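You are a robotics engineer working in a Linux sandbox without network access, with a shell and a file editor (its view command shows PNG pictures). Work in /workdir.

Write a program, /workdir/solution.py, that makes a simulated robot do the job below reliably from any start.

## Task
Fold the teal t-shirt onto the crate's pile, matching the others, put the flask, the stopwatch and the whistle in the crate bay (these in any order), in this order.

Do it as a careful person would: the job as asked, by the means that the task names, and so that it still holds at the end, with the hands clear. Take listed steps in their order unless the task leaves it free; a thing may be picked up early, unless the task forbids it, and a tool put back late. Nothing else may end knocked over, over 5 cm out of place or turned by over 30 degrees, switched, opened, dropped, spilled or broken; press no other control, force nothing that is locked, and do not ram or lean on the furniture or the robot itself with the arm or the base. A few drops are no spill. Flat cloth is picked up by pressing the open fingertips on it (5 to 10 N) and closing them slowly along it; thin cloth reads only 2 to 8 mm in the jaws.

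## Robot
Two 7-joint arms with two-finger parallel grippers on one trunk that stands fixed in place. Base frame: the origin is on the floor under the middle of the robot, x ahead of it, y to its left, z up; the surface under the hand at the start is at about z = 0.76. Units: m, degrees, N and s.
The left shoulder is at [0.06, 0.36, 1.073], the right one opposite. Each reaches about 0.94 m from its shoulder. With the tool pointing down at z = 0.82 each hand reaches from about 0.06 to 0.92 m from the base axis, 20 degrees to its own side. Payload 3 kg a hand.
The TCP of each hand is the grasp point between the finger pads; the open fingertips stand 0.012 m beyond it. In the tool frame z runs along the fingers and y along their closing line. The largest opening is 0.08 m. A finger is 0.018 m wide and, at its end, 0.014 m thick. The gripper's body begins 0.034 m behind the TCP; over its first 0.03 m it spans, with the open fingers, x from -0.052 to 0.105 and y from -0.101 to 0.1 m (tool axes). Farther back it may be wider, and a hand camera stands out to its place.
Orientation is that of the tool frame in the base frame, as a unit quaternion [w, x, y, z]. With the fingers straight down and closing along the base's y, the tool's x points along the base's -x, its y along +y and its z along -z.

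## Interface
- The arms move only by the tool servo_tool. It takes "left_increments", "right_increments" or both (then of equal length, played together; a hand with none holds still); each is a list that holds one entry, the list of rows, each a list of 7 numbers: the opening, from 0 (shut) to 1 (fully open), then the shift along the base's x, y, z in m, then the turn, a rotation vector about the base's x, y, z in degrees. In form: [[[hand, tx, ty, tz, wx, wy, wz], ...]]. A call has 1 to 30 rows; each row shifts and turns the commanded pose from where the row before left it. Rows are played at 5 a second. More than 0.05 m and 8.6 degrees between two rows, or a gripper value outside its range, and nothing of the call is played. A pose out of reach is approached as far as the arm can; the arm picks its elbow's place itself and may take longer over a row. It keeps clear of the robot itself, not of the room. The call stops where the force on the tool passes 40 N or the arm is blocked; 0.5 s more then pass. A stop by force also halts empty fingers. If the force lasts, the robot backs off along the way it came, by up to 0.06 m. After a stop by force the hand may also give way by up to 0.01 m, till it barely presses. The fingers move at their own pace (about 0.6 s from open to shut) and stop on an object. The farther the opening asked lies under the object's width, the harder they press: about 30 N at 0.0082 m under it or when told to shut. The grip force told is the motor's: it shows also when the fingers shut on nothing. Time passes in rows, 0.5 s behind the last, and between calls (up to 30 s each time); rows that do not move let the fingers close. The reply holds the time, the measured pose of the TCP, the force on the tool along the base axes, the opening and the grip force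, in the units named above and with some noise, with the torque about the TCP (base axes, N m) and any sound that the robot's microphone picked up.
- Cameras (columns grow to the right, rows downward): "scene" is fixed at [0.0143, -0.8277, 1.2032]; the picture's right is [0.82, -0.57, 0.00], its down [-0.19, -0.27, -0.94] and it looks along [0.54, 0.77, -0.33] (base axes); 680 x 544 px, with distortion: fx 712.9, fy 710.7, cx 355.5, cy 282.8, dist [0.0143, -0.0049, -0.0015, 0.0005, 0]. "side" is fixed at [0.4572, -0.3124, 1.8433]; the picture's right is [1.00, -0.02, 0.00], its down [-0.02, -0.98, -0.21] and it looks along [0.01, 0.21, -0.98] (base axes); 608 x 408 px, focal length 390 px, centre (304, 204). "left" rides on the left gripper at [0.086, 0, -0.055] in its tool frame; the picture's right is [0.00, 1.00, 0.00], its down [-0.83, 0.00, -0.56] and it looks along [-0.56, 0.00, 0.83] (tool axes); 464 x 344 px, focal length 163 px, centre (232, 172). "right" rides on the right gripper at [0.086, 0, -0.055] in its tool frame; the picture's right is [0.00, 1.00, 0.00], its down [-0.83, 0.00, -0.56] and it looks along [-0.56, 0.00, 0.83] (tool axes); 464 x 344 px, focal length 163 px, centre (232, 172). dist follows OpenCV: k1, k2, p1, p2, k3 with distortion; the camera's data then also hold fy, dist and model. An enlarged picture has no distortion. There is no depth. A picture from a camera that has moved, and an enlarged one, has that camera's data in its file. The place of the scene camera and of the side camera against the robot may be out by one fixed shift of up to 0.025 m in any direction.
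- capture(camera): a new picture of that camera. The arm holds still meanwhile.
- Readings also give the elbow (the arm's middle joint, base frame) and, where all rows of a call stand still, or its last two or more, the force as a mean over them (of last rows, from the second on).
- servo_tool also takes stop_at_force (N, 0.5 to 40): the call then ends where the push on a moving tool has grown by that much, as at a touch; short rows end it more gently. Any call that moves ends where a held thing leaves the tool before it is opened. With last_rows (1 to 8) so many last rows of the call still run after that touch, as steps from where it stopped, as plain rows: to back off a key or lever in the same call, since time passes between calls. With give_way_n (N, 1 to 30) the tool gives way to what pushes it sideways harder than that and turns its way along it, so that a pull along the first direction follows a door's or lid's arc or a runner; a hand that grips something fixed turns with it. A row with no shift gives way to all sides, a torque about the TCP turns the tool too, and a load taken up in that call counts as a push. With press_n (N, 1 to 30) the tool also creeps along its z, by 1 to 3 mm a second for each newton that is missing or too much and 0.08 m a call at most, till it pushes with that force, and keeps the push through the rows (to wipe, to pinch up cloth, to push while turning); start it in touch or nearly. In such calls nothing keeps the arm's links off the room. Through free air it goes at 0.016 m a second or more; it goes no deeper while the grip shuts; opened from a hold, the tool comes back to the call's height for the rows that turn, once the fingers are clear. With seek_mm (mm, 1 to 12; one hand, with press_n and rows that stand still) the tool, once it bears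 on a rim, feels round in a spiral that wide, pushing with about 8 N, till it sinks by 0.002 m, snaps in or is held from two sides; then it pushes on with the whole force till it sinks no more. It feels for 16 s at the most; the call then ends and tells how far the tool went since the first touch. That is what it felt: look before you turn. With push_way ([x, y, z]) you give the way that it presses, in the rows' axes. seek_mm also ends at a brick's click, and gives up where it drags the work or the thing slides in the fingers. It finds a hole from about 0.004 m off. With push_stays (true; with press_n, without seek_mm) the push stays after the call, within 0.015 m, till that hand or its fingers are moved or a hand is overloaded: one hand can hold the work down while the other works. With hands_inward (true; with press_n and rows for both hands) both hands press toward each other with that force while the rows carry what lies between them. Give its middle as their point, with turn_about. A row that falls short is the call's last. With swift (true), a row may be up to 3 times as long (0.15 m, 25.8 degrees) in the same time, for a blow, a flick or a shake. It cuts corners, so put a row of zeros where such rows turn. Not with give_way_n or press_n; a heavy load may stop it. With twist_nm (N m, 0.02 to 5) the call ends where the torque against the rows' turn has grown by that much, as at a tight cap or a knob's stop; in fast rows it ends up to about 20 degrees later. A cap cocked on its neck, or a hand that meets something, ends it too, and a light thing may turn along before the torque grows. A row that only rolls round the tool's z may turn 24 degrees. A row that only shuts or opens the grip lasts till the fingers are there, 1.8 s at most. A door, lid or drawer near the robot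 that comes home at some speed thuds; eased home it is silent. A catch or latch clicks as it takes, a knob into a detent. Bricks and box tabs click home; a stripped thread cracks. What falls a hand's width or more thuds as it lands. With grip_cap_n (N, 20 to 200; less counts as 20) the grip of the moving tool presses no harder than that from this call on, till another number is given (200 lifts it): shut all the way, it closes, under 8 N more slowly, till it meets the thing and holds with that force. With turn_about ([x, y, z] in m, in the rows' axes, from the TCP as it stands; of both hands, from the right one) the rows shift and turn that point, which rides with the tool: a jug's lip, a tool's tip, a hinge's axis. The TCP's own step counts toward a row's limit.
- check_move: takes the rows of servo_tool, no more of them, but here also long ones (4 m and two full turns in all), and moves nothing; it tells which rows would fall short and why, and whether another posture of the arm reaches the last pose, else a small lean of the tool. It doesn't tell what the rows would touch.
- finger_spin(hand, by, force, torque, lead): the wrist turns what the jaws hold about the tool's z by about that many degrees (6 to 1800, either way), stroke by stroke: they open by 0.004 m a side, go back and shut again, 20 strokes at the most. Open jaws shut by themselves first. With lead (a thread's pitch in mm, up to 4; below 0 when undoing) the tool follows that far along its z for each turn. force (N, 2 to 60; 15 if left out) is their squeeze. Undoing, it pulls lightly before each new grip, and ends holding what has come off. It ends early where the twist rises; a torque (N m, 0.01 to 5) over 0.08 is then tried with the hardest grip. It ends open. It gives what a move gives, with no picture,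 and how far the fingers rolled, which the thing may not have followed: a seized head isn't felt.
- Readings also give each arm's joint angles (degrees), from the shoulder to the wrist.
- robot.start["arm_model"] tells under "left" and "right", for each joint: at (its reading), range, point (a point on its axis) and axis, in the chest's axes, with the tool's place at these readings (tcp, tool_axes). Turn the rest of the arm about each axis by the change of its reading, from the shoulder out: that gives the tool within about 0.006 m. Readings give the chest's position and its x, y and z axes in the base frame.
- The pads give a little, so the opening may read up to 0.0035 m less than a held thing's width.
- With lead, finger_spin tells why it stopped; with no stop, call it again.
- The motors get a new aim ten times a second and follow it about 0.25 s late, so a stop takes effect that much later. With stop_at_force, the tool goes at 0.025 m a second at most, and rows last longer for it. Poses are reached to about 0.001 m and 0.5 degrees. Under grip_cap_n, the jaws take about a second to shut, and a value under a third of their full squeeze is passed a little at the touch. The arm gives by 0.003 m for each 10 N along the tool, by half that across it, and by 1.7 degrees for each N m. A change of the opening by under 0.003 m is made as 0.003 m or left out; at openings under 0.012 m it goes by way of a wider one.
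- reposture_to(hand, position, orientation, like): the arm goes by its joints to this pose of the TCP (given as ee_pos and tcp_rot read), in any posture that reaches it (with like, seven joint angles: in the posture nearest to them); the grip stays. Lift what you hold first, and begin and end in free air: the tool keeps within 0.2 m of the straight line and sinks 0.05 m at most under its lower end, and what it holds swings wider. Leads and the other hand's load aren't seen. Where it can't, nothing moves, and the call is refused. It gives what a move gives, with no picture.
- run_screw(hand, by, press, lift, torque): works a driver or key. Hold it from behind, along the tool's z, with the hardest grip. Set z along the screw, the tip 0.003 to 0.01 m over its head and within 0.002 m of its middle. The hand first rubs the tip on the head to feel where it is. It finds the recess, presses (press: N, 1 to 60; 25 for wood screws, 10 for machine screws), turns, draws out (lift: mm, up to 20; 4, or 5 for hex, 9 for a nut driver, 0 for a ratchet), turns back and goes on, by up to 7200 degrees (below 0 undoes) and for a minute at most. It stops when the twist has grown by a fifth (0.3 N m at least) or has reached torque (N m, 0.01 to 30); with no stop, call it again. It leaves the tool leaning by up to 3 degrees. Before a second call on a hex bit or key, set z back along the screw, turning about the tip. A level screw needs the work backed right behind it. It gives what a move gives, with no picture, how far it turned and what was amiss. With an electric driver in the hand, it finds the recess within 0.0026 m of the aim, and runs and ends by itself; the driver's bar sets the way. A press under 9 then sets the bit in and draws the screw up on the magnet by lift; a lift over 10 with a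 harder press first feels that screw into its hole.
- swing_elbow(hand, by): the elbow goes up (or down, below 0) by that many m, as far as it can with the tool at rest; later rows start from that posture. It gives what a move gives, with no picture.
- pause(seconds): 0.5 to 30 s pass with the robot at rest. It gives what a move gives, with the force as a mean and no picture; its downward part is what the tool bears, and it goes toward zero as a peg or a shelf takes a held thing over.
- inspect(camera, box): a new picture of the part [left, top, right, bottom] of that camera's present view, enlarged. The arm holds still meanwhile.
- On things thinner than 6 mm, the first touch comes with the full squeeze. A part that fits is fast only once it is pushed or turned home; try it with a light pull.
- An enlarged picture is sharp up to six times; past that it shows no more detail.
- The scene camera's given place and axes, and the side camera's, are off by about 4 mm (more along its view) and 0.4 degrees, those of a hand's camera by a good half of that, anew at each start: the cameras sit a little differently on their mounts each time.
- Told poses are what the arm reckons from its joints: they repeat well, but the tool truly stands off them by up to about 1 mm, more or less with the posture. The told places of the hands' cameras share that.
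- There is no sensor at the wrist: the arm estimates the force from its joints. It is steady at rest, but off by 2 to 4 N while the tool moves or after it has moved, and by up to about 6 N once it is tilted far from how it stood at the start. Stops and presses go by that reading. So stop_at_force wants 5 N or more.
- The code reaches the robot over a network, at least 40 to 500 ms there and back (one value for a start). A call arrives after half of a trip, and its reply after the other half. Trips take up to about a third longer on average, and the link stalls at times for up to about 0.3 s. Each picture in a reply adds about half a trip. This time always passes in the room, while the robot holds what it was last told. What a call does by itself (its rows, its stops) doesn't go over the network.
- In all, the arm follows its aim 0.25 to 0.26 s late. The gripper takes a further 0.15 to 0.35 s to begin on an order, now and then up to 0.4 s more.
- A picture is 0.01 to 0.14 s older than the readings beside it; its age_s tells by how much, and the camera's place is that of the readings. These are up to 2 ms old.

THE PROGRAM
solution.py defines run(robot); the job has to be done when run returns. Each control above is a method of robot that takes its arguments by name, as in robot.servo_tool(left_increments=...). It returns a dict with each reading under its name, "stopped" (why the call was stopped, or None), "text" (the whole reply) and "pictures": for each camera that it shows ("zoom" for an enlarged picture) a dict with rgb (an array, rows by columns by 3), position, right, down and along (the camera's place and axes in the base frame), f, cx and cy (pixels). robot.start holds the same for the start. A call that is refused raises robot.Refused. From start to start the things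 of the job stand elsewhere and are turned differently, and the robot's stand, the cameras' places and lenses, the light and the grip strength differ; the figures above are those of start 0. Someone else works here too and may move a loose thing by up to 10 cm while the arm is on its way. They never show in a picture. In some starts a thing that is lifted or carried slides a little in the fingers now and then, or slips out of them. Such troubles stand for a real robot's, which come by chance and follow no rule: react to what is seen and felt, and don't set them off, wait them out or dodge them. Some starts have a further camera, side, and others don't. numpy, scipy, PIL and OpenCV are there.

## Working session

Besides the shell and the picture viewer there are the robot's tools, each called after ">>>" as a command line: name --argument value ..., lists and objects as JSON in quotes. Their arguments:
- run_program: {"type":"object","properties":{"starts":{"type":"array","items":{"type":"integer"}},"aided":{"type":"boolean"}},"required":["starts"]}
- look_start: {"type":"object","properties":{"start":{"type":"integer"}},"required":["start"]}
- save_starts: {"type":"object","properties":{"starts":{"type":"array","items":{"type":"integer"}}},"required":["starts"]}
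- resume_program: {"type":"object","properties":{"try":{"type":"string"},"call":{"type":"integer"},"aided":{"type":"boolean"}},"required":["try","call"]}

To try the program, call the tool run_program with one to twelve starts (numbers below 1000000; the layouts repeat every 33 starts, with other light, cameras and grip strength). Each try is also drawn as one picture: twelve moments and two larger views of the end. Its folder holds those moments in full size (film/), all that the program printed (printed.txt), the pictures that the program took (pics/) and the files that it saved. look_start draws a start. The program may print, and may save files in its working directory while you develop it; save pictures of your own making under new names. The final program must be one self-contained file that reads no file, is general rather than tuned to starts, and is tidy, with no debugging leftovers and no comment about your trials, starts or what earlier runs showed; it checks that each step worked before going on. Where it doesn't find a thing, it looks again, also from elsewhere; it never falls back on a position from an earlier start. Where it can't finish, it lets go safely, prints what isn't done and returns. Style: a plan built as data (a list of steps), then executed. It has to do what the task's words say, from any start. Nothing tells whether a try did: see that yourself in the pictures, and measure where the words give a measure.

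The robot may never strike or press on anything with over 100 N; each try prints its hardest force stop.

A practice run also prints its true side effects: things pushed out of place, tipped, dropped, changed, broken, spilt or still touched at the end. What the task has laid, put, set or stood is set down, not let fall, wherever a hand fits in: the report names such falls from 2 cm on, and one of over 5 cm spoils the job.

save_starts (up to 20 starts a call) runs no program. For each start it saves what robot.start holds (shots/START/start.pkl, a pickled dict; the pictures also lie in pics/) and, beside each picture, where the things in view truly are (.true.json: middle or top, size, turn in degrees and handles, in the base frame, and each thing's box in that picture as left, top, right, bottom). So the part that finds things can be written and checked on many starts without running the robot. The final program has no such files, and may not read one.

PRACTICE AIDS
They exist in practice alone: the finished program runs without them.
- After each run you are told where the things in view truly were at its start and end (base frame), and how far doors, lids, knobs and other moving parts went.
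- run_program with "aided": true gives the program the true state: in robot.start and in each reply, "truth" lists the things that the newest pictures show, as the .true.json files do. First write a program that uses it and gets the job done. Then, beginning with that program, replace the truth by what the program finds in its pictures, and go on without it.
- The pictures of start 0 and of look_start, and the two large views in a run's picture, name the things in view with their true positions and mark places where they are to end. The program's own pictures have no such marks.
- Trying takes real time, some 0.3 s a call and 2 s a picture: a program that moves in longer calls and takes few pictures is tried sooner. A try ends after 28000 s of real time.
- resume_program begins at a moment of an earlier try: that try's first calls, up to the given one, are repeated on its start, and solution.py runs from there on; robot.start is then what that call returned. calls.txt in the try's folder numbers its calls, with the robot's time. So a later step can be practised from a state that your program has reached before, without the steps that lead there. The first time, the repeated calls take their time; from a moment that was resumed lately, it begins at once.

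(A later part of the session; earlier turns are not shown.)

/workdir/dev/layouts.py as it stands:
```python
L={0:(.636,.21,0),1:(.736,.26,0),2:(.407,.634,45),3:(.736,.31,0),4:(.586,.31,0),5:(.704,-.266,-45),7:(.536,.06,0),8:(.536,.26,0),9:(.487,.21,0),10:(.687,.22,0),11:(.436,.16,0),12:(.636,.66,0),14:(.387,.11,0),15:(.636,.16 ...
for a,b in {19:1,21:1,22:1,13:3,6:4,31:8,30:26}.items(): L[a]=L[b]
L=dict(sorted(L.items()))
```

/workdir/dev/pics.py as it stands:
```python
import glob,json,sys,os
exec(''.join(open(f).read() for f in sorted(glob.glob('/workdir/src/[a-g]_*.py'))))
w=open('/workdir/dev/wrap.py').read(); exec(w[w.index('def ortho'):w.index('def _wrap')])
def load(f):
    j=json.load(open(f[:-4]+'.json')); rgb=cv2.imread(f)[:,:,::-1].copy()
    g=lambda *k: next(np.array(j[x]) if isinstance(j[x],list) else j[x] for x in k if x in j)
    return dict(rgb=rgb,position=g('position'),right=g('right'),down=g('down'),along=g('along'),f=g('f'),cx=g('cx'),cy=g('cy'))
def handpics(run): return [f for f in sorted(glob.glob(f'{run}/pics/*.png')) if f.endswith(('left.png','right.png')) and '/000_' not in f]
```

View /workdir/tmp/a.png

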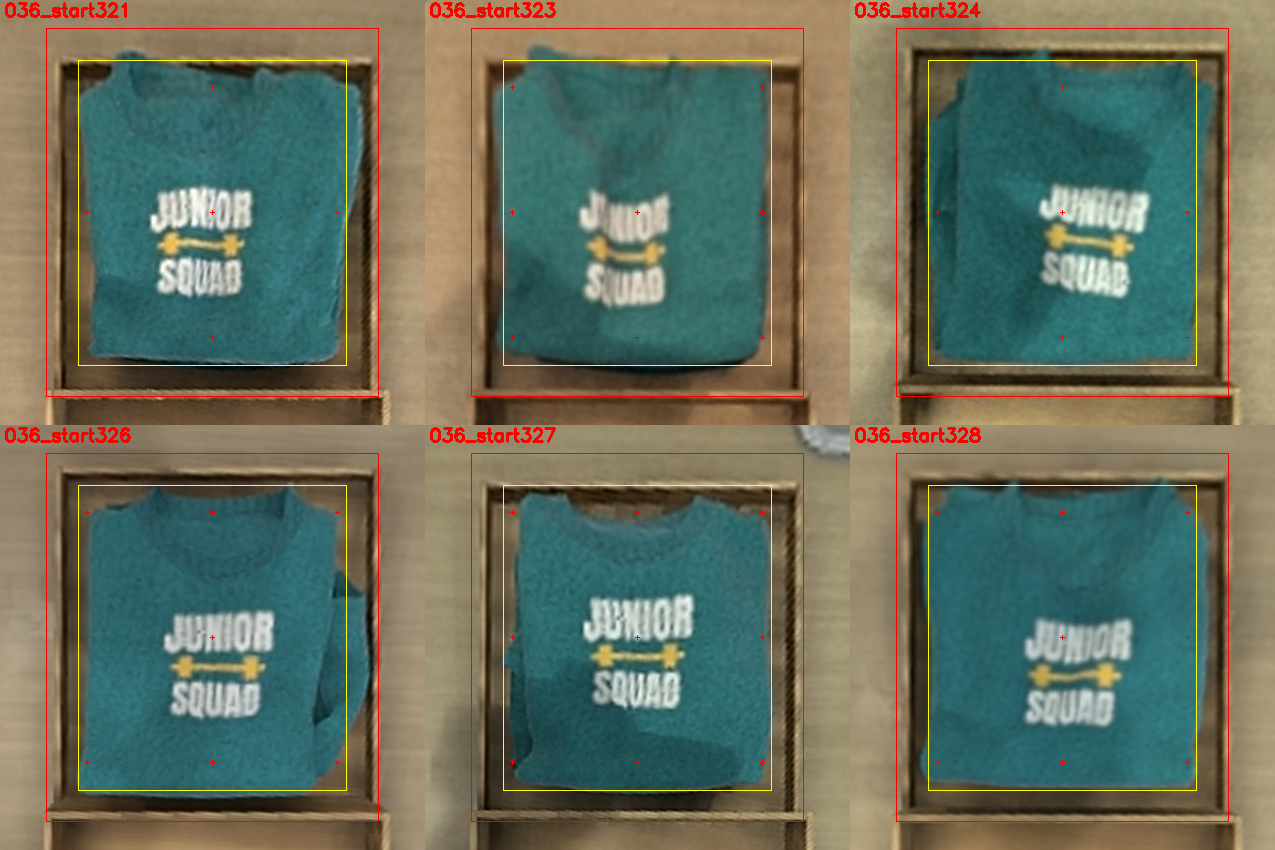

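```bash
cd /workdir; python3 - <<'E'
from PIL import Image, ImageDraw
n=['135_zoom','157_zoom','191_zoom','201_zoom','204_zoom','217_left','222_zoom','225_zoom','240_zoom','244_zoom','262_zoom','276_zoom']
W=Image.new('RGB',(4*400,3*330))
for i,k in enumerate(n):
    im=Image.open('runs/036_start326/pics/%s.png'%k).convert('RGB'); im.thumbnail((400,330)); ImageDraw.Draw(im).text((3,3),k,fill='red'); W.paste(im,(i%4*400,i//4*330))
W.save('tmp/b.png')
E
sed -n 1,199p src/a_motion.py; grep -n "def find_whistle" -A32 src/b_vision.py
```

```text
from collections import namedtuple

import cv2
import numpy as np
from scipy import ndimage
from scipy.spatial.transform import Rotation

HANDS = ('left', 'right')
SIDE = {'left': 1, 'right': -1}
SHOULDER = {'left': np.array([0.06, 0.36, 1.073]), 'right': np.array([0.06, -0.36, 1.073])}
YAW_RANGE = {'left': (-200.0, 110.0), 'right': (-110.0, 200.0)}
ARM_FOLDED, ARM_SPAN, ELBOW_STRAIGHT = 0.24, 0.712, 27
TABLE, BAY_FLOOR, BAY_RIM, LOW_RIM, PILE_TOP = 0.76, 0.768, 0.815, 0.79, 0.809
BOARD, BOARD_PAST_FLASK, FLASK_HEIGHT, PILE_AHEAD = 0.769, 0.223, 0.134, 0.196
PILE_SIZE = np.array([0.244, 0.215])
DOWN = np.diag([-1.0, 1.0, -1.0])
ROW_SHIFT, ROW_TURN = 0.048, 8.0
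BODY = np.array([[x, y, -0.036] for x in (-0.036, 0.036) for y in (-0.1, -0.05, 0.0, 0.05, 0.1)]
                + [[x, y, -0.036] for x in (0.07, 0.088, 0.105) for y in (-0.022, 0.0, 0.022)] + [[-0.052, 0.0, -0.04]])


class Trouble(Exception):
    """A step cannot be finished."""


def tool(p):
    """Tool axes of a pose [x, y, z, yaw, lean x, lean y, opening]; the fingers point towards the lean."""
    lean, turn = (cv2.Rodrigues(np.radians(v))[0] for v in ([p[5], -p[4], 0.0], [0.0, 0.0, p[3]]))
    return lean @ turn @ DOWN


def pose(xy, z, yaw, lean=(0.0, 0.0), grip=0.0):
    return np.array([xy[0], xy[1], z, yaw, lean[0], lean[1], grip], float)


def raised(p, by):
    return p + [0, 0, by, 0, 0, 0, 0]


def unit(v):
    v = np.asarray(v, float)
    return v / max(np.linalg.norm(v), 1e-9)


def heading(v):
    return np.degrees(np.arctan2(v[1], v[0]))


def direction(angle):
    return np.array([np.cos(np.radians(angle)), np.sin(np.radians(angle))])


def wrap(angle, period=360.0):
    return (angle + period / 2) % period - period / 2


def other(hand):
    return HANDS[1 - HANDS.index(hand)]


def stretch(hand, p):
    """Distance from the shoulder to the wrist at pose p."""
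    along = tool(p)[:, 2]
    out = p[:3] - 0.2069 * along - SHOULDER[hand]
    return np.linalg.norm(out - 0.088 * unit(out - (out @ along) * along))


def slack(hand, p):
    """By how many metres the wrist stays inside the arm's span at pose p."""
    return ARM_SPAN - stretch(hand, p)


def ease(hand, p):
    """Like slack, but also small where the arm has to fold up tightly."""
    return min(slack(hand, p), stretch(hand, p) - ARM_FOLDED)


def body(p):
    """Points on the outside of the gripper's body and camera."""
    return p[:3] + BODY @ tool(p).T


def bearing(hand, xy):
    return heading(np.asarray(xy[:2]) - SHOULDER[hand][:2])


def within_reach(hand, p):
    """Pose p, drawn back where it would stretch the arm straight."""
    return np.array([*(p[:2] + min(slack(hand, p) + 0.003, 0.0) * direction(bearing(hand, p))), *p[2:]])


def wrist_allows(hand, xy, yaw):
    low, high = YAW_RANGE[hand]
    return low <= yaw - bearing(hand, xy) <= high


def reach(hand, xy, z, yaw, grip=0.0, level=False, floor=TABLE, lean=(0.0, 0.0)):
    """The pose at this place that leans least from the given lean; level keeps the closing line level."""
    best, most_room = pose(xy, z, yaw, lean, grip), -np.inf
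    cramped = stretch(hand, best) < ARM_FOLDED
    out, along = direction(bearing(hand, xy)) * (-1 if cramped else 1), direction(yaw)
    along = along if along @ out >= 0 or (cramped and level) else -along
    for angle in range(0, 25 if cramped else 67, 2):
        for way in [along] if level else [out, unit(out + along), along]:
            p = pose(xy, z, yaw, np.add(lean, angle * way), grip)
            room = ease(hand, p)
            if room > most_room and (angle == 0 or body(p)[:, 2].min() > floor + 0.007):
                best, most_room = p, room
                if room >= 0:
                    return p
    return best


class Arms:
    """Moves both arms through waypoints of the form [x, y, z, yaw, lean x, lean y, opening]."""

    def __init__(self, robot):
        self.robot = robot
        self.reading = robot.start
        self.aim = {h: pose(self.place(h), self.place(h)[2], 0.0, grip=1.0) for h in HANDS}

    def place(self, hand):
        return np.array(self.reading[hand + '_ee_pos'], float)

    def axes(self, hand):
        w, x, y, z = self.reading[hand + '_tcp_rot']
        return Rotation.from_quat([x, y, z, w]).as_matrix()

    def width(self, hand):
        return self.reading[hand + '_width']

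    def at(self, hand, **change):
        """The hand's present aim, with some of its entries changed."""
        p = self.aim[hand].copy()
        for name, value in change.items():
            p[('x', 'y', 'z', 'yaw', 'lean_x', 'lean_y', 'grip').index(name)] = value
        return p

    def send(self, rows, **options):
        lists = {h + '_increments': [[[float(v) for v in row] for row in r]] for h, r in rows.items()}
        self.reading = self.robot.servo_tool(**lists, **options)
        return self.reading['stopped']

    def follow(self, legs, **options):
        """Each leg is a dict of goal poses by hand, with 'step' (m a row) and 'rows' (at least) if wanted."""
        hands = [h for h in HANDS if any(h in leg for leg in legs)]
        scale = 3.0 if options.get('swift') else 1.0
        track = {h: [self.aim[h]] for h in hands}
        for leg in legs:
            moves = {h: np.asarray(leg.get(h, track[h][-1]), float) - track[h][-1] for h in hands}
            step = min(leg.get('step', 1.0), ROW_SHIFT * scale)
            count = max(max(np.linalg.norm(m[:3]) / step, np.hypot(abs(m[3]) + 0.3 * np.hypot(m[4], m[5]), np.hypot(m[4], m[5])) / ROW_TURN / scale) for m in moves.values())
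            count = max(int(np.ceil(count - 1e-6)), leg.get('rows', 1))
            for h in hands:
                first = track[h][-1]
                track[h] += [first + moves[h] * (i + 1) / count for i in range(count)]
        total = len(track[hands[0]]) - 1
        for begin in range(1, total + 1, 27):
            part = {h: track[h][begin:begin + 27] for h in hands}
            rows = {h: self.rows_through(h, part[h], scale) for h in hands}
            longest = max(len(r) for r in rows.values())
            rows = {h: [[r[0][0], 0, 0, 0, 0, 0, 0]] * (longest - len(r)) + r for h, r in rows.items()}
            stopped = self.send(rows, **options)
            for h in hands:
                self.aim[h] = part[h][-1].copy()
                if stopped or np.linalg.norm(self.place(h) - self.aim[h][:3]) > 0.02:
                    self.settle_aim(h, part[h])
                    stopped = stopped or 'short of the goal'
            if stopped:
                return stopped
        return None

    def settle_aim(self, hand, poses):
        """After a move that ended early, take the aim from where the hand really is."""
        now, axes = self.place(hand), self.axes(hand)
        near = min(poses, key=lambda p: np.linalg.norm(p[:3] - now) + 0.1 * np.linalg.norm(tool(p) - axes))
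        lean = np.degrees(np.arccos(np.clip(-axes[2, 2], -1, 1))) * unit(axes[:2, 2])
        upright = DOWN @ tool(pose(now, 0.0, 0.0, lean)).T @ axes
        yaw = heading(upright[:2, 1]) - 90.0
        self.aim[hand] = pose(now, now[2], near[3] + wrap(yaw - near[3]), lean, near[6])

    def rows_through(self, hand, poses, scale):
        place, axes, rows = self.place(hand), self.axes(hand), []
        for p in poses:
            goal, p = tool(p), within_reach(hand, p)
            shift, turn = p[:3] - place, Rotation.from_matrix(goal @ axes.T).as_rotvec(degrees=True)
            over = max(np.linalg.norm(shift) / 0.0497, np.linalg.norm(turn) / 8.55) / scale
            parts = max(int(np.ceil(over)), 1)
            rows += [[np.clip(p[6], 0, 1), *(shift / parts), *(turn / parts)]] * parts
            place, axes = p[:3], goal
        return rows

    def pinch(self, hands, push=7):
        """Presses the open fingertips on the cloth and closes them slowly along it."""
        for steps in ([1, 1, 1, 1, 1, 0.8, 0.6, 0.4, 0.2, 0, 0], [0.1, 0, 0]):
            if not self.send({h: [[self.aim[h][6] * s, 0, 0, 0, 0, 0, 0] for s in steps] for h in hands}, press_n=push, push_way=[0, 0, -1]):
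                break
        for h in hands:
            self.aim[h][:3], self.aim[h][6] = self.place(h), 0.0
177:def find_whistle(view, centre, radius):
178-    """Middle of the whistle's barrel, and the direction of its mouthpiece."""
179-    cloth = ndimage.binary_fill_holes(view.teal())
180-    masks = (view.yellow(blue) for blue in (0.62, 0.56, 0.68, 0.5))
181-    for patch in (p for mask in masks for p in view.patches(mask, BOARD + 0.013, centre, radius + 0.03, 0.001)):
182-        frame, sides = rectangle(patch)
183-        if 0.013 < sides.min() < 0.034 and 0.032 < sides.max() < 0.06 and view.sample(cloth, patch, BOARD).mean() < 0.5:
184-            crowd = (np.linalg.norm(patch[:, None] - patch, axis=-1) < 0.011).sum(1)
185-            barrel = patch[crowd >= 0.95 * crowd.max()].mean(0)
186-            along = np.linalg.svd(patch - patch.mean(0), full_matrices=False)[2][0]
187-            return barrel, heading(along * np.sign(along @ (frame.origin - barrel)))
188-    return None
189-
190-
191-def find_clutter(view, centre):
192-    """Points, 1 cm apart, of the larger things on the table that are neither wood nor cloth."""
193-    mask = view.white(0.6, 1.35) & ~ndimage.binary_dilation(ndimage.binary_fill_holes(view.teal()), iterations=2)
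194-    return np.concatenate([np.zeros((0, 2)), *view.patches(mask, TABLE + 0.015, centre, 0.45, 0.01)])
195-
196-
197-class Outline:
198-    """The shirt as seen from above: points in the frame of the table's edge."""
199-
200-    def __init__(self, points, printed):
201-        self.points, self.printed = points, printed
202-        (self.near, self.right), (self.far, self.left) = np.percentile(points, [0.2, 99.8], axis=0)
203-        self.middle = points.mean(0)
204-
205-    def sides(self, x, band=0.01):
206-        """Its left and right edge at x."""
207-        ys = self.points[abs(self.points[:, 0] - np.clip(x, self.near, self.far)) < band, 1]
208-        return np.percentile(ys, [99.7, 0.3])
209-
```

View /workdir/tmp/b.png

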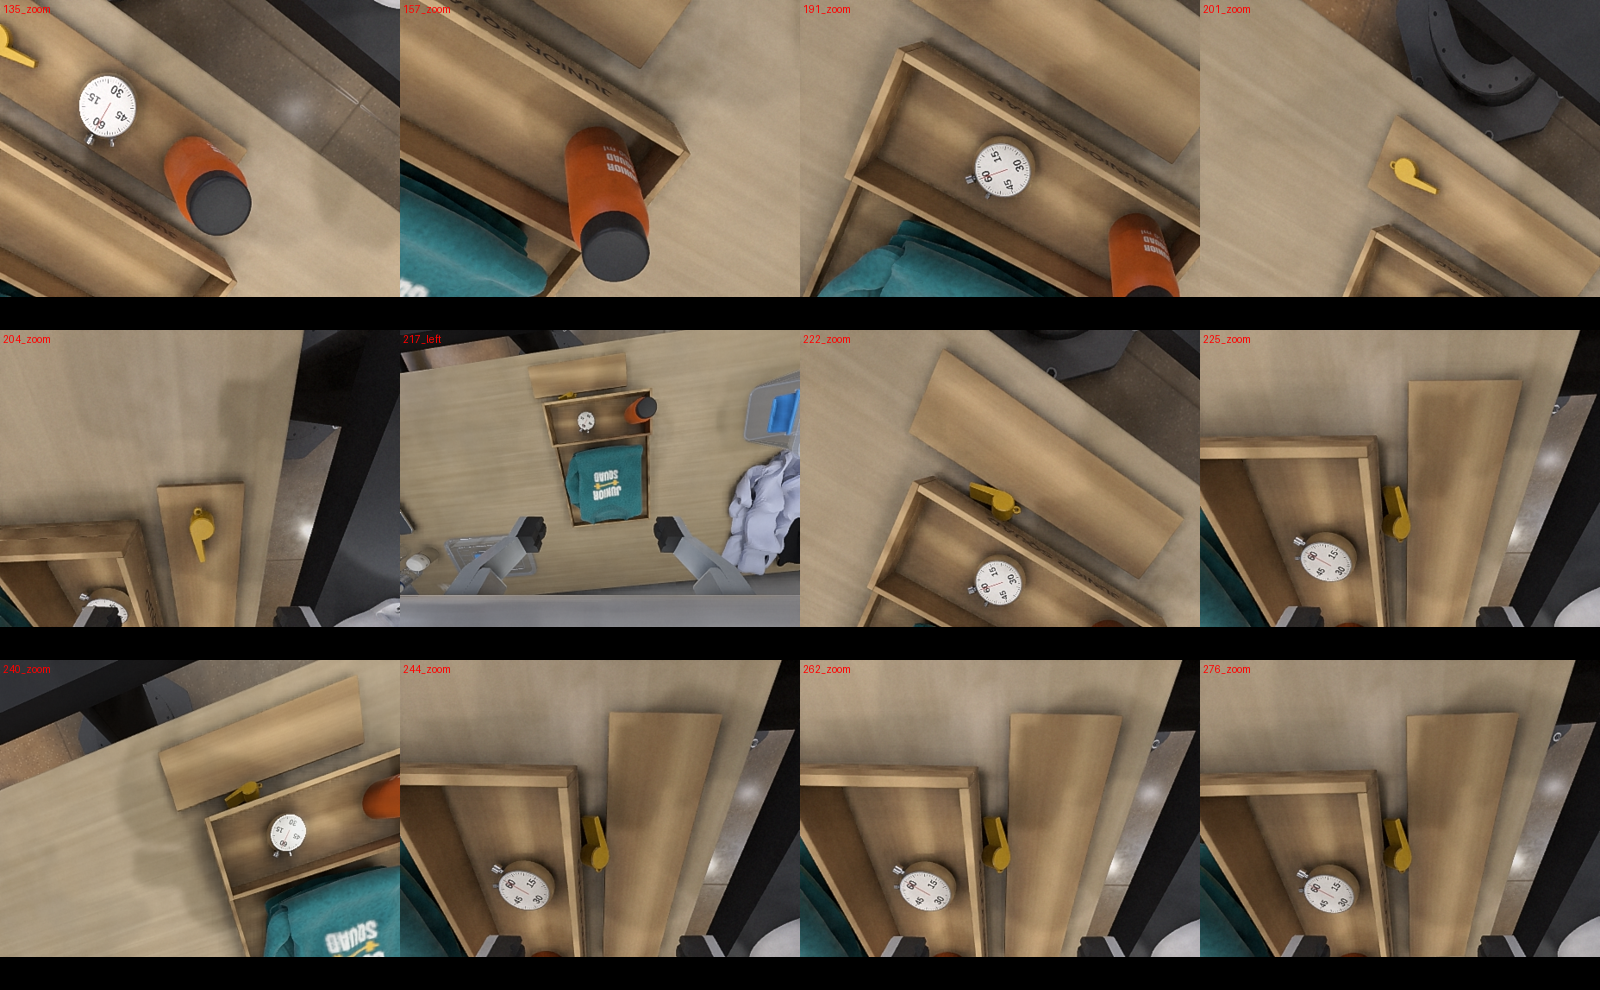

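```bash
cd /workdir; cat src/f_shirt.py; sed -n 197,246p src/b_vision.py
```

```text
SHIRT_LENGTH, SHIRT_WIDTH, NECK, SHOULDER_SLOPE = 0.478, 0.344, 0.11, 0.33
SLEEVE_LINE, FLAP_EDGE, HEM_ON_TABLE = -0.445, 0.05, 0.467


class Shirt(Cloth):
    """Spreads and folds the shirt."""

    line = skew = hem = collar = None

    def nearest_hang(self):
        """How near to the robot the hands can hold the shirt up."""
        return max(0.015, 0.325 - self.edge.origin @ self.edge.x)

    def least_lean(self, hand, xy, yaws=(-90, -80, -70, -60, -50)):
        """Of these yaws the first with which the hand pinches there nearly upright, else the best; and its lean."""
        def lean(yaw):
            return self.strain(hand, self.hold(hand, *xy, 0.775, yaw, level=True))
        yaw = min(yaws, key=lambda y: max(lean(y), 20))
        return yaw, lean(yaw)

    def fetch(self, xy, least):
        """With the right hand, draws a place of the shirt to the left till the left hand reaches it; gives where it then lies."""
        def handy(place):
            return self.least_lean('left', place)[1] < 30 and np.linalg.norm(self.edge.world(*place) - SHOULDER['right'][:2]) > 0.28
        shifts = sorted((np.array([k * d, d]) for d in np.arange(least, 0.3, 0.02) for k in (0.2, 0.0, 0.5, 0.8)), key=lambda s: round(s[1], 3))
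        goal = next((xy + s for s in shifts if handy(xy + s)), xy)
        yaw = max((90, 110, 130, 150), key=lambda yaw: min(ease('right', self.hold('right', *xy, 0.775, yaw, level=True)), 0.0))
        spots = {'right': (xy, yaw, (0, -1))}
        if goal[1] > xy[1]:
            self.approach(spots, 0.45)
            if self.grab(spots, 0.45, 0.783, thickest=0.016):
                self.go({'right': self.at('right', z=0.79)}, {'right': self.hold('right', *(goal + [0, 0.008]), 0.785, yaw), 'step': 0.03})
                self.let_go(['right'])
            else:
                goal = xy
            self.see(*self.shirt.middle, 0.765)
        return goal

    def take_sleeves(self, heaped):
        """Pinches the shirt's left and right ends; a heap is first drawn out by its near flap, which bares the other sleeve."""
        shirt = self.see(0.15, -0.55)
        left = self.fetch(shirt.near_flap(), 0.06) if heaped else self.fetch(shirt.tip((0, 1), 0.025), 0.0)
        shirt = self.shirt
        left, right = shirt.rim(left, (0, 1), 0.017), shirt.rim(shirt.tip((0, -1), 0.014), (0, -1), 0.011)
        left[0], right[0] = max(left[0], 0.016), max(right[0], 0.016)
        yaw = self.least_lean('left', left)[0]
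        spots = {'right': (right, 90, (0, 1)), 'left': (left, yaw, (0, -1))}
        if left[1] - right[1] < 0.16:
            return False
        self.approach(spots, 0.5, 12)
        if not self.grab(spots, 0.55, 0.783, inward=12, thickest=0.016):
            return False
        self.go({h: self.hold(h, *(xy + [0, 0.04 * SIDE[h]]), 0.86, yaw) for h, (xy, yaw, _) in spots.items()})
        return True

    def spread_front_up(self, heaped):
        """Hangs the shirt by its sleeves and draws it away over the table; tells whether the hem then lies straight."""
        if self.take_sleeves(heaped):
            x = self.nearest_hang()
            path = ((0.07, 1.05, 0.17), (0.0, 1.13, 0.225), (0.0, 1.04, 0.225), (0.04, 0.94, 0.225), (0.17, 0.85, 0.225), (0.315, 0.82, 0.225))
            if not self.carry(*(self.pair(x + ahead, SLEEVE_LINE, z, half) for ahead, z, half in path)):
                self.bring_back()
        self.let_go(HANDS, 0.7)
        shirt = self.see(0.19, SLEEVE_LINE)
        widths = [-np.diff(shirt.sides(shirt.near + x))[0] for x in (0.035, 0.1)]
        return all(abs(w - SHIRT_WIDTH) < 0.022 for w in widths)

    def bring_back(self):
        """After a slip, lays what is still held down on the table."""
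        for hand in filter(self.has_cloth, HANDS):
            self.go({other(hand): self.rest(other(hand))})
            self.go({hand: self.hold(hand, 0.36, SLEEVE_LINE + 0.1 * SIDE[hand], max(self.aim[hand][2], 1.0))},
                    {hand: self.hold(hand, 0.2, SLEEVE_LINE + 0.1 * SIDE[hand], 0.83), 'step': 0.035})

    def folding_place(self):
        """The line on which the shirt is best folded, and how far the hem can be drawn along it."""
        def hem(y):
            corner = max(self.farthest(lambda x: {h: self.hold(h, x, y + (0.04 if h == 'left' else 0.165), 0.775, -30 * SIDE[h], level=True)}) for h in HANDS)
            return min(self.farthest(lambda x: self.pair(x, y, 0.805, 0.156)), corner + 0.035, min(0.46 + 0.6 * self.nearest_hang(), 0.5))

        def merit(y):
            clear_of_bay = y < -0.48 and hem(y) > HEM_ON_TABLE
            return min(hem(y), self.farthest(lambda x: self.pair(x, y, 0.8, 0.08, 12)) + 0.05) - 0.4 * abs(y + 0.45) + 0.03 * clear_of_bay
        y = max((-0.45, -0.42, -0.39, -0.485), key=merit)
        return y, hem(y)

    def spread_front_down(self):
        """Hangs the shirt by its hem and lays it down away from the robot; tells whether it then lies flat."""
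        shirt, spots = self.shirt, {}
        for hand in HANDS:
            y = shirt.sides(shirt.near + 0.035)[HANDS.index(hand)] - SIDE[hand] * 0.017
            spots[hand] = (np.array([max(shirt.ends(y)[0] + 0.009, 0.016), y]), -90 * SIDE[hand], (1, 0))
        self.approach(spots, 0.62)
        if self.grab(spots, 0.62):
            half, (y, hem) = np.linalg.norm(spots['left'][0] - spots['right'][0]) / 2, self.folding_place()
            if hem < HEM_ON_TABLE:
                path = ((-0.045, 1.25), (-0.015, 0.95), (0.085, 0.85), (hem, 0.805))
            else:
                path = ((0.015, 1.25), (0.025, 1.2), (0.285, 0.97), (self.farthest(lambda x: self.pair(x, y, 0.795, half), high=hem), 0.795))
            first = self.nearest_hang()
            path = ((first + 0.1, 1.0), (max(first, 0.055), 1.27), *path)
            if not self.carry(*(self.pair(x, y, z, half, step=0.03 if z < 0.9 else 0.048) for x, z in path)):
                self.bring_back()
            self.let_go(HANDS)
        shirt = self.see(0.24, self.folding_place()[0])
        widths = [-np.diff(shirt.sides(shirt.far - x))[0] for x in (0.045, 0.1, 0.15)]
        return all(-0.035 < w - SHIRT_WIDTH < 0.022 for w in widths) and shirt.far - shirt.near > 0.3 and len(shirt.printed) < 150

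    def spread(self):
        line = self.folding_place()[0]
        if self.farthest(lambda x: self.pair(x, line, 0.8, 0.08, 12)) < 0.22:
            raise Trouble('it lies out of the reach of one hand')
        for attempt in range(4):
            if (self.spread_front_up(attempt == 0) or attempt % 2) and self.spread_front_down():
                return
        raise Trouble('the shirt does not lie flat')

    def axis(self, x):
        """Where the shirt's middle line lies at x."""
        return self.line + self.skew * (x - self.hem + 0.07)

    def fold_side(self, x, side, crease, allowed, slant=0.0, drift=0.0):
        """Folds the edge at x over a crease along the shirt, if it lies farther out than allowed; a narrow flap would spring back."""
        y = self.axis(x)
        out = side * (self.shirt.sides(x)[int(side < 0)] - y)
        if out > allowed:
            inner = min(2 * (crease + side * drift) - out + 0.007, FLAP_EDGE)
            self.fold_over((x, y + side * (out - 0.011)), (max(x - slant, 0.027), y + side * inner))
        return out > allowed

    def look_along(self):
        return self.see(max(self.hem - 0.2, 0.16), self.line)

    def fold_at(self, x, crease, **how):
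        for _ in range(3):
            if not any([self.fold_side(x, side, crease, 0.135, **how) for side in (1, -1)]):
                return
            self.look_along()

    def tuck(self, allowed=0.124):
        """Folds in whatever still sticks out at the sides."""
        for _ in range(3):
            xs = np.arange(max(self.shirt.near + 0.015, 0.027), self.shirt.far - 0.015, 0.005)
            out = ndimage.uniform_filter1d(np.array([self.shirt.sides(x) - self.axis(x) for x in xs]) * [1, -1], 3, axis=0)
            if not any([self.fold_side(xs[out[:, k].argmax()], side, 0.097, allowed) for k, side in enumerate((1, -1))]):
                return
            self.look_along()

    def measure(self):
        """Takes the flat shirt's middle line, hem and collar; a hem may be rolled under, a collar hang over the edge."""
        shirt = self.shirt
        xs = shirt.far - np.linspace(0.05, 0.19, 8)
        slope, offset = np.polyfit(xs, [shirt.sides(x).mean() for x in xs], 1)
        far, shoulders = shirt.ends(offset + slope * shirt.far)[1], -np.diff(shirt.sides(0.03))[0] / 2
        self.collar = shirt.near if shirt.near > 0.004 else far - SHIRT_LENGTH
        if shoulders < 0.195 and far > 0.41:
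            self.collar = max(self.collar, 0.024 - SHOULDER_SLOPE * (shoulders - NECK / 2))
        self.hem = max(far, self.collar + SHIRT_LENGTH - 0.012)
        self.line, self.skew = offset + slope * (far - 0.07), np.clip(0.8 * slope, -0.06, 0.06)
        return far

    def fold_sides(self):
        far = self.measure()
        corner = self.farthest(lambda x: {'right': self.hold('right', x, self.line + 0.165, 0.775, 20, level=True, floor=TABLE + 0.004)})
        self.fold_at(np.clip(corner, far - 0.06, far - 0.035), 0.102)
        self.fold_at(max(self.collar + 0.135, 0.027), np.interp(self.collar, [-0.09, -0.04], [0.095, 0.099]), slant=0.018, drift=0.007)
        self.tuck()
        self.hem = max(self.hem, self.shirt.ends(self.line)[1])
        self.collar = max(self.collar, self.hem - SHIRT_LENGTH)

    def left_grip(self, xy, bay=None):
        """The strain of the left hand at a pinch beside the right one, and the yaw that keeps it least."""
        poses = {yaw: self.hold('left', *xy, 0.78, yaw, level=True, inward=12 * (yaw == -90)) for yaw in (-90, -75, -60)}
        return min((self.strain('left', p, bay) + 0.8 * (yaw + 90), yaw) for yaw, p in poses.items())

    def take_pair(self, x_of, y, half, **how):
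        """Pinches with both hands, each half to its side of y and at the x that x_of gives there; gives their middle."""
        how = {'opening': 0.55, 'z': 0.783, **how}
        for inward, out in ((12, half), (18, half + 0.004)):
            left, right = (np.array([x_of(y + SIDE[h] * out), y + SIDE[h] * out]) for h in HANDS)
            spots = {'left': (left, self.left_grip(left)[1], (1, 0)), 'right': (right, 90, (1, 0))}
            self.approach(spots, how['opening'], inward)
            if self.grab(spots, inward=inward, **how):
                return np.mean([self.edge.local(self.place(h))[0] for h in HANDS])
        raise Trouble('the shirt could not be pinched')

    def overhang(self):
        """How far the collar hangs over the table's edge."""
        return max(-self.collar, 0.0) if self.shirt.near < 0.004 else 0.0

    def hitch(self):
        """Draws a collar that hangs far over the table's edge up onto the table."""
        overhang, y = self.overhang(), self.shirt.sides(0.04).mean()
        x = self.take_pair(lambda y: max(0.035, 0.1 - overhang), y, 0.08, thickest=0.016)
        path = ((0.02, 0.81), (0.02 + 0.6 * overhang, 0.83), (0.035 + overhang, 0.8))
        if self.carry(*(self.pair(x + ahead, y, z, 0.08, 12, step=0.03) for ahead, z in path)):
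            self.collar = -0.02
        self.let_go(HANDS)
        self.look_along()

    def fold_in_half(self):
        """Lays the collar on the hem; after a slip it takes the collar back and begins again."""
        for _ in range(3):
            for _ in range(2):
                if self.overhang() > 0.055:
                    self.hitch()
            self.tuck()
            left, right = self.shirt.sides(self.shirt.near + 0.035)
            y, half = (left + right) / 2, np.clip((left - right) / 2 - 0.013, 0.077, 0.086)
            x = self.take_pair(lambda y: max(self.shirt.ends(y)[0], 0.008) + 0.007, y, half)
            deep = np.clip(x + self.overhang() - 0.022, 0.0, 0.06) if self.overhang() else 0.0
            goal = self.shirt.sides(self.shirt.far - 0.1, 0.1).mean()
            end = min(self.hem - 0.033 - deep, self.farthest(lambda x: self.pair(x, goal, 0.8, half, 12)))
            arc = np.array([(-0.415, 0.03), (-0.375, 0.09), (-0.28, 0.15), (-0.19, 0.16), (-0.05, 0.075), (0.0, 0.0)]) * (1 - deep / 0.206)
            laid = self.carry(*(self.pair(end + ahead, np.interp(ahead, [-0.4, 0.0], [y, goal]), 0.8 + rise, half, 12, step=0.033) for ahead, rise in arc))
            if not laid:
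                self.go(self.pair(x, y, 0.8, half, 12, step=0.03))
            self.let_go(HANDS)
            if laid:
                piece = self.see(end - 0.09, self.line, 0.778)
                if not 0.17 < piece.far - piece.near < 0.33:
                    raise Trouble('the folded shirt has the wrong length')
                return
            self.look_along()
        raise Trouble('the shirt kept slipping from the fingers')
class Outline:
    """The shirt as seen from above: points in the frame of the table's edge."""

    def __init__(self, points, printed):
        self.points, self.printed = points, printed
        (self.near, self.right), (self.far, self.left) = np.percentile(points, [0.2, 99.8], axis=0)
        self.middle = points.mean(0)

    def sides(self, x, band=0.01):
        """Its left and right edge at x."""
        ys = self.points[abs(self.points[:, 0] - np.clip(x, self.near, self.far)) < band, 1]
        return np.percentile(ys, [99.7, 0.3])

    def ends(self, y, band=0.008):
        """Its near and far edge at y."""
        xs = self.points[abs(self.points[:, 1] - np.clip(y, self.right, self.left)) < band, 0]
        return np.percentile(xs, [0.3, 99.7])

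    def tip(self, way, depth=0.004):
        """The middle of its outermost part in a direction."""
        out = self.points @ unit(way)
        return self.points[out > out.max() - depth].mean(0)

    def rim(self, place, way, inset):
        """Where a line through the place leaves it in a direction, less the inset."""
        line = Frame(place, heading(way))
        along, aside = line.local(self.points).T
        return line.world(np.percentile(along[abs(aside) < max(0.008, abs(aside).min() + 0.003)], 99.7) - inset, 0.0)

    def near_flap(self):
        """A place on the flap that sticks out of a heap towards the robot's left."""
        tip = self.tip((-0.72, 0.69))
        return Frame(tip, heading(self.middle - tip)).world(0.023, 0.014)


def find_shirt(view, edge, bay, centre, z):
    """Outline of the largest teal thing on the table outside the crate; centre is given in the edge's frame."""
    steps = np.arange(-0.42, 0.42, 0.002)
    grid = centre + np.stack(np.meshgrid(steps, steps, indexing='ij'), -1)
    world = edge.world(grid[..., 0], grid[..., 1])
    free = (grid[..., 0] > -0.004) & ((abs(bay.local(world) - [0.144, 0.0]) - [0.2, 0.14]).max(-1) > 0.012)
    teal = (view.sample(view.teal(), world, z) > 0.5) & free
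    whole = ndimage.binary_fill_holes(ndimage.binary_closing(teal, iterations=3))
    labels = ndimage.label(ndimage.binary_opening(whole, iterations=2))[0]
    light, green = (view.sample(view.rgb[..., k], world, z) for k in (0, 1))
    sizes = np.bincount(labels[teal & (green > 1.45 * light)], minlength=2)[1:]
    if sizes.max() * 0.002 ** 2 < 0.008:
        return None
    shirt = labels == sizes.argmax() + 1
    return Outline(grid[shirt], grid[ndimage.binary_erosion(shirt, iterations=6) & (light > 2.5 * np.median(light[shirt]) + 10)])
```

```bash
cd /workdir; cat src/g_pile.py; cat dev/stages.py | head -40; python3 dev/stages.py 036
```

```text
class Job(Shirt):
    """Lays the folded shirt on the pile, drawing the crate within reach for that."""

    home = None

    def crate_shift(self):
        """The least shift of the crate that brings the far edge of its pile within reach of both hands."""
        x, y = self.edge.local(self.bay.origin)

        def lack(dy):
            return x + PILE_AHEAD + 0.12 - self.farthest(lambda far: self.pair(far, y + dy, 1.05, 0.085, 12, 0.82), high=0.7)
        for dy in np.arange(0, -0.185, -0.02):
            if lack(dy) <= 0:
                return np.array([0.0, dy])
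        if lack(-0.18) < 0.03:
            return np.array([-0.015, -0.18])
        board_end = -0.2 if self.flask is None else self.edge.local(self.flask)[1] - BOARD_PAST_FLASK
        dy = next((dy for dy in np.arange(np.clip(board_end - 0.165 - y, -0.36, -0.32), -0.39, -0.02) if lack(dy) < x - 0.02), -0.4)
        return np.array([-np.clip(lack(dy) + 0.005, 0.0, x - 0.015), dy])

    def piece_shift(self, bay):
        """The least shift of the folded shirt that leaves room for the crate at this place, and for the left hand."""
        shirt, (x, wall) = self.shirt, self.edge.local(bay.world(0.0, -0.14))
        corner = np.array([shirt.near + 0.008, shirt.sides(shirt.near + 0.03, 0.015)[0] - 0.022])
        shifts = [np.array([min(near - shirt.near, 0.0), min(wall - gap - corner[1], wall - 0.012 - shirt.left, 0.0)])
                  for near in (shirt.near, x - 0.008, max(x - 0.105, 0.022)) for gap in (0.037, 0.057, 0.082, 0.107, 0.132)]

        def cost(shift):
            beyond = self.clutter - shift - [shirt.far, shirt.right]
            met = ((beyond[:, 0] < 0) & (beyond[:, 1] > 0) & (self.clutter[:, 1] < shirt.right)).sum()
            return self.left_grip(corner + shift, bay)[0] + 40 * np.linalg.norm(shift) - 200 * shift[1] + 10 * shift.any() + met
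        return min(shifts, key=cost)

    def push_piece(self, shift):
        """Slides the folded shirt under the open fingertips."""
        middle = self.shirt.middle
        x, y = middle + 0.07 * unit(shift)
        self.travel({'right': self.hold('right', x, y, 0.86, grip=1.0)})
        self.go({'right': self.hold('right', x, y, 0.787, grip=1.0, level=True), 'step': 0.03})
        count = int(np.clip(np.linalg.norm(shift) / 0.014, 6, 24))
        step = (self.edge.world(*shift) - self.edge.origin) / count
        self.send({'right': [[1, 0, 0, 0, 0, 0, 0]] * 4 + [[1, *step, 0, 0, 0, 0]] * count}, press_n=5.5)
        self.aim['right'][:3] = self.place('right')
        self.go({'right': self.at('right', z=0.88)})
        self.see(*(middle + shift), 0.778)

    def slide_crate(self, *stops):
        """Takes the bay's left wall and leads the crate through these frames."""
        def on_wall(frame, z, grip):
            return reach('left', frame.world(-0.015, 0.137), z, frame.yaw - 180, grip, True, lean=10 * frame.x)
        self.travel({'left': on_wall(self.bay, 1.0, 0.5)}, clear=1.0)
        if not (self.go({'left': on_wall(self.bay, 0.84, 0.5)}) or self.go({'left': on_wall(self.bay, 0.803, 0.5)}, stop_at_force=14)):
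            self.go({'left': self.at('left', grip=0.0), 'rows': 3})
            if self.width('left') > 0.002:
                self.go(*({'left': on_wall(frame, 0.803, 0.0), 'step': 0.018} for frame in stops))
                self.bay = Frame(self.place('left'), self.aim['left'][3] + 180).moved(0.015, -0.137)
        self.let_go(['left'])
        self.go({'left': self.at('left', z=1.0)})
        self.find_bay()

    def make_room(self, bay):
        for _ in range(2):
            shift = self.piece_shift(bay)
            if np.linalg.norm(shift) > 0.009:
                self.push_piece(shift + 0.004 * unit(shift))

    def draw_crate(self):
        home = self.bay
        self.find_bay()
        dx, dy = self.crate_shift()
        beside, goal = self.bay.moved(0, dy), self.bay.moved(dx, dy)
        self.make_room(goal)
        for allowed in (0.01, 0.035, 0.035):
            if np.linalg.norm(goal.origin - self.bay.origin) > allowed:
                self.home = home
                self.slide_crate(beside, goal)
                self.see(*self.shirt.middle, 0.778)
                self.make_room(self.bay)

    def return_crate(self):
        """Slides the crate home, leaving no less room in front of it than there was."""
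        if not self.home:
            return
        corners = np.array([[-0.056, -0.056, 0.344], [-0.14, 0.14, 0.0]])
        for attempt in range(4):
            off = self.home.local(self.bay.world(*corners)) - corners.T
            if np.linalg.norm(off, axis=1).max() < 0.035 and off[:2, 0].min() > -0.006 * (1 + attempt):
                return
            if attempt < 3:
                goal = self.home.moved(0.012, 0.0, 2.0)
                self.slide_crate(goal.moved(0, goal.local(self.bay.origin)[1]), goal)
        raise Trouble('the crate is not back in its place')

    def lay_on_pile(self):
        """Lifts the folded shirt by its fold and lays it from the pile's far edge to its near edge; after an early slip it begins again."""
        pile = Frame(self.edge.local(self.bay.world(PILE_AHEAD, 0.004)), wrap(self.bay.yaw - self.edge.yaw))
        for _ in range(3):
            left, right = self.shirt.sides(self.shirt.near + 0.03, 0.015)
            half, y = np.clip((left - right) / 2 - 0.022, 0.08, 0.11), (left + right) / 2
            x = self.take_pair(lambda y: self.shirt.ends(y)[0] + 0.008, y, half, opening=0.62, z=0.785, push=9)

            def above(ahead, z):
                return self.pair(x + ahead, y, z, half, 12, 0.82, step=0.03)

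            def over(ahead, z, step=0.03):
                return self.pair(*pile.world(ahead, 0.0), z, half, 12, 0.82, pile.yaw, step=step)
            far = self.farthest(lambda ahead: over(ahead, 1.055), -0.1, 0.14)
            laying = [over(far, 1.08), over(far, 1.05, 0.02), over(far - 0.015, 1.015, 0.015), over(-0.045, 0.89, 0.025), over(-0.1, 0.838, 0.02)]
            held = self.carry(above(0.02, 0.86), above(0.08, 0.97), above(0.1, 1.08), *laying)
            there = abs(pile.local(self.edge.local((self.place('left') + self.place('right')) / 2))[1]) < 0.1
            if not held:
                self.go(*(laying[-2:] if there else [above(0.05, max(self.aim['left'][2] - 0.1, 0.83)), above(0.0, 0.8)]))
            self.let_go(HANDS)
            if held or there:
                return
            self.see(x + 0.1, y, 0.778)
        raise Trouble('the shirt kept slipping from the fingers')

    def check_pile(self):
        """Looks that the pile's outline is still that of one folded shirt."""
        pile = self.bay.moved(PILE_AHEAD, 0.004)
        view = self.look(pile.origin, z=1.15)
        for patch in view.patches(view.teal(), PILE_TOP + 0.011, pile.origin, 0.25)[:1]:
            edges = np.percentile(pile.local(patch), [0.2, 99.8], axis=0)
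            if (abs(abs(edges) - PILE_SIZE / 2) < 0.025).all() and (abs(edges[1] - edges[0] - PILE_SIZE) < 0.025).all():
                return
        raise Trouble('the shirt does not match the pile')


Step = namedtuple('Step', 'name text action needs')

PLAN = [
    Step('survey', 'find the crate', Job.survey, None),
    Step('spread', 'spread the shirt front down', Job.spread, 'survey'),
    Step('sides', 'fold in its sides', Job.fold_sides, 'spread'),
    Step('half', 'fold it in half', Job.fold_in_half, 'sides'),
    Step('draw', 'draw the crate within reach', Job.draw_crate, 'half'),
    Step('pile', 'lay the shirt on the pile', Job.lay_on_pile, 'draw'),
    Step('match', 'see that it matches the pile', Job.check_pile, 'pile'),
    Step('home', 'put the crate back', Job.return_crate, 'survey'),
    Step('flask', 'put the flask in the bay', lambda job: job.stow('flask'), 'survey'),
    Step('stopwatch', 'put the stopwatch in the bay', lambda job: job.stow('stopwatch'), 'survey'),
    Step('whistle', 'put the whistle in the bay', lambda job: job.stow('whistle'), 'survey'),
]


def run(robot):
    job, done = Job(robot), {None}
    for step in PLAN:
        try:
            if step.needs not in done:
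                raise Trouble('an earlier step failed')
            step.action(job)
            done.add(step.name)
        except (Trouble, robot.Refused) as trouble:
            print('Not done: %s (%s).' % (step.text, trouble))
            job.free_hands()
exec(open('/workdir/dev/pics.py').read()); exec(open('/workdir/dev/layouts.py').read())
def stages(r):
    x,y,a=L[int(r.split('start')[-1].split('_')[0])%33]; b=Frame((x,y),a); out=[]; e=None
    for f in handpics(r)[2:]:
        p=load(f); v=View(p)
        if e is None:
            e=find_table_edge(v,b); continue
        hit=e.local((p['position']+p['along']*(0.77-p['position'][2])/p['along'][2])[:2])
        if hit[1]>-0.25:
            if len(out)>4: break
            continue
        o=find_shirt(v,e,b,np.array([.2,-.47]),0.768)
        if o: out.append((os.path.basename(f)[:-4],p,o))
    return e,out
if __name__=='__main__':
    rows=[]
    for r in sorted(sum([glob.glob(f'/workdir/runs/{a}*') for a in sys.argv[1:]],[])):
        e,out=stages(r); out=out[3:]; ims=[]
        for n,p,o in out:
            print(r[14:],n,'x %.3f %.3f'%(o.near,o.far),'w',[int(-np.diff(o.sides(x))[0]*1000) for x in np.linspace(o.near+.03,o.far-.02,8)])
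            im=ortho(p,e.world(.24,out[0][2].middle[1]),.28,.28/125,.77,e.yaw).copy(); im=np.clip(im*(120/np.median(im[im>0])),0,255).astype('u1'); cv2.putText(im,r[-3:]+' '+n,(4,14),0,.5,(0,0,255),1); ims.append(im)
        rows.append(np.hstack((ims+[ims[0]*0]*6)[:6]))
    cv2.imwrite('/workdir/tmp/a.png',np.vstack(rows))
036_start321 051_right x -0.004 0.412 w [414, 448, 390, 340, 340, 340, 339, 344]
036_start321 071_right x -0.004 0.438 w [301, 384, 378, 270, 226, 196, 188, 181]
036_start321 089_right x -0.004 0.440 w [180, 184, 188, 190, 190, 188, 184, 176]
036_start321 104_right x 0.218 0.434 w [200, 198, 192, 188, 182, 186, 196, 194]
036_start323 050_right x -0.004 0.446 w [382, 425, 392, 342, 340, 340, 338, 336]
036_start323 068_right x -0.004 0.454 w [288, 390, 362, 280, 230, 202, 184, 172]
036_start323 085_right x -0.004 0.456 w [198, 200, 200, 198, 198, 196, 188, 169]
036_start323 100_right x 0.196 0.428 w [208, 208, 210, 202, 194, 182, 192, 196]
036_start324 060_right x 0.066 0.514 w [288, 470, 480, 382, 338, 337, 334, 338]
036_start324 082_right x 0.072 0.528 w [247, 380, 466, 384, 239, 208, 188, 179]
036_start324 100_right x 0.074 0.530 w [172, 186, 190, 196, 198, 194, 190, 179]
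036_start324 119_right x 0.252 0.499 w [200, 201, 199, 200, 196, 192, 192, 145]
036_start326 054_right x 0.068 0.512 w [276, 476, 477, 414, 340, 340, 338, 340]
036_start326 075_right x 0.082 0.524 w [268, 433, 483, 377, 290, 250, 220, 192]
036_start326 094_right x 0.082 0.520 w [176, 176, 174, 172, 166, 178, 186, 174]
036_start326 109_right x 0.314 0.544 w [208, 216, 214, 210, 203, 192, 165, 166]
036_start327 047_right x 0.000 0.462 w [308, 432, 450, 392, 342, 346, 345, 340]
036_start327 065_right x 0.006 0.476 w [230, 363, 384, 343, 236, 202, 176, 175]
036_start327 083_right x 0.004 0.480 w [184, 192, 209, 201, 198, 201, 224, 232]
036_start327 093_right x 0.010 0.484 w [178, 184, 198, 172, 182, 184, 188, 184]
036_start327 106_right x 0.188 0.442 w [204, 204, 208, 207, 202, 200, 196, 130]
036_start328 054_right x 0.024 0.498 w [302, 434, 394, 348, 348, 348, 346, 346]
036_start328 072_right x 0.036 0.506 w [268, 392, 363, 274, 232, 208, 194, 178]
036_start328 092_right x 0.034 0.507 w [196, 210, 208, 206, 206, 200, 194, 180]
036_start328 106_right x 0.242 0.472 w [216, 218, 214, 213, 213, 206, 201, 192]
```

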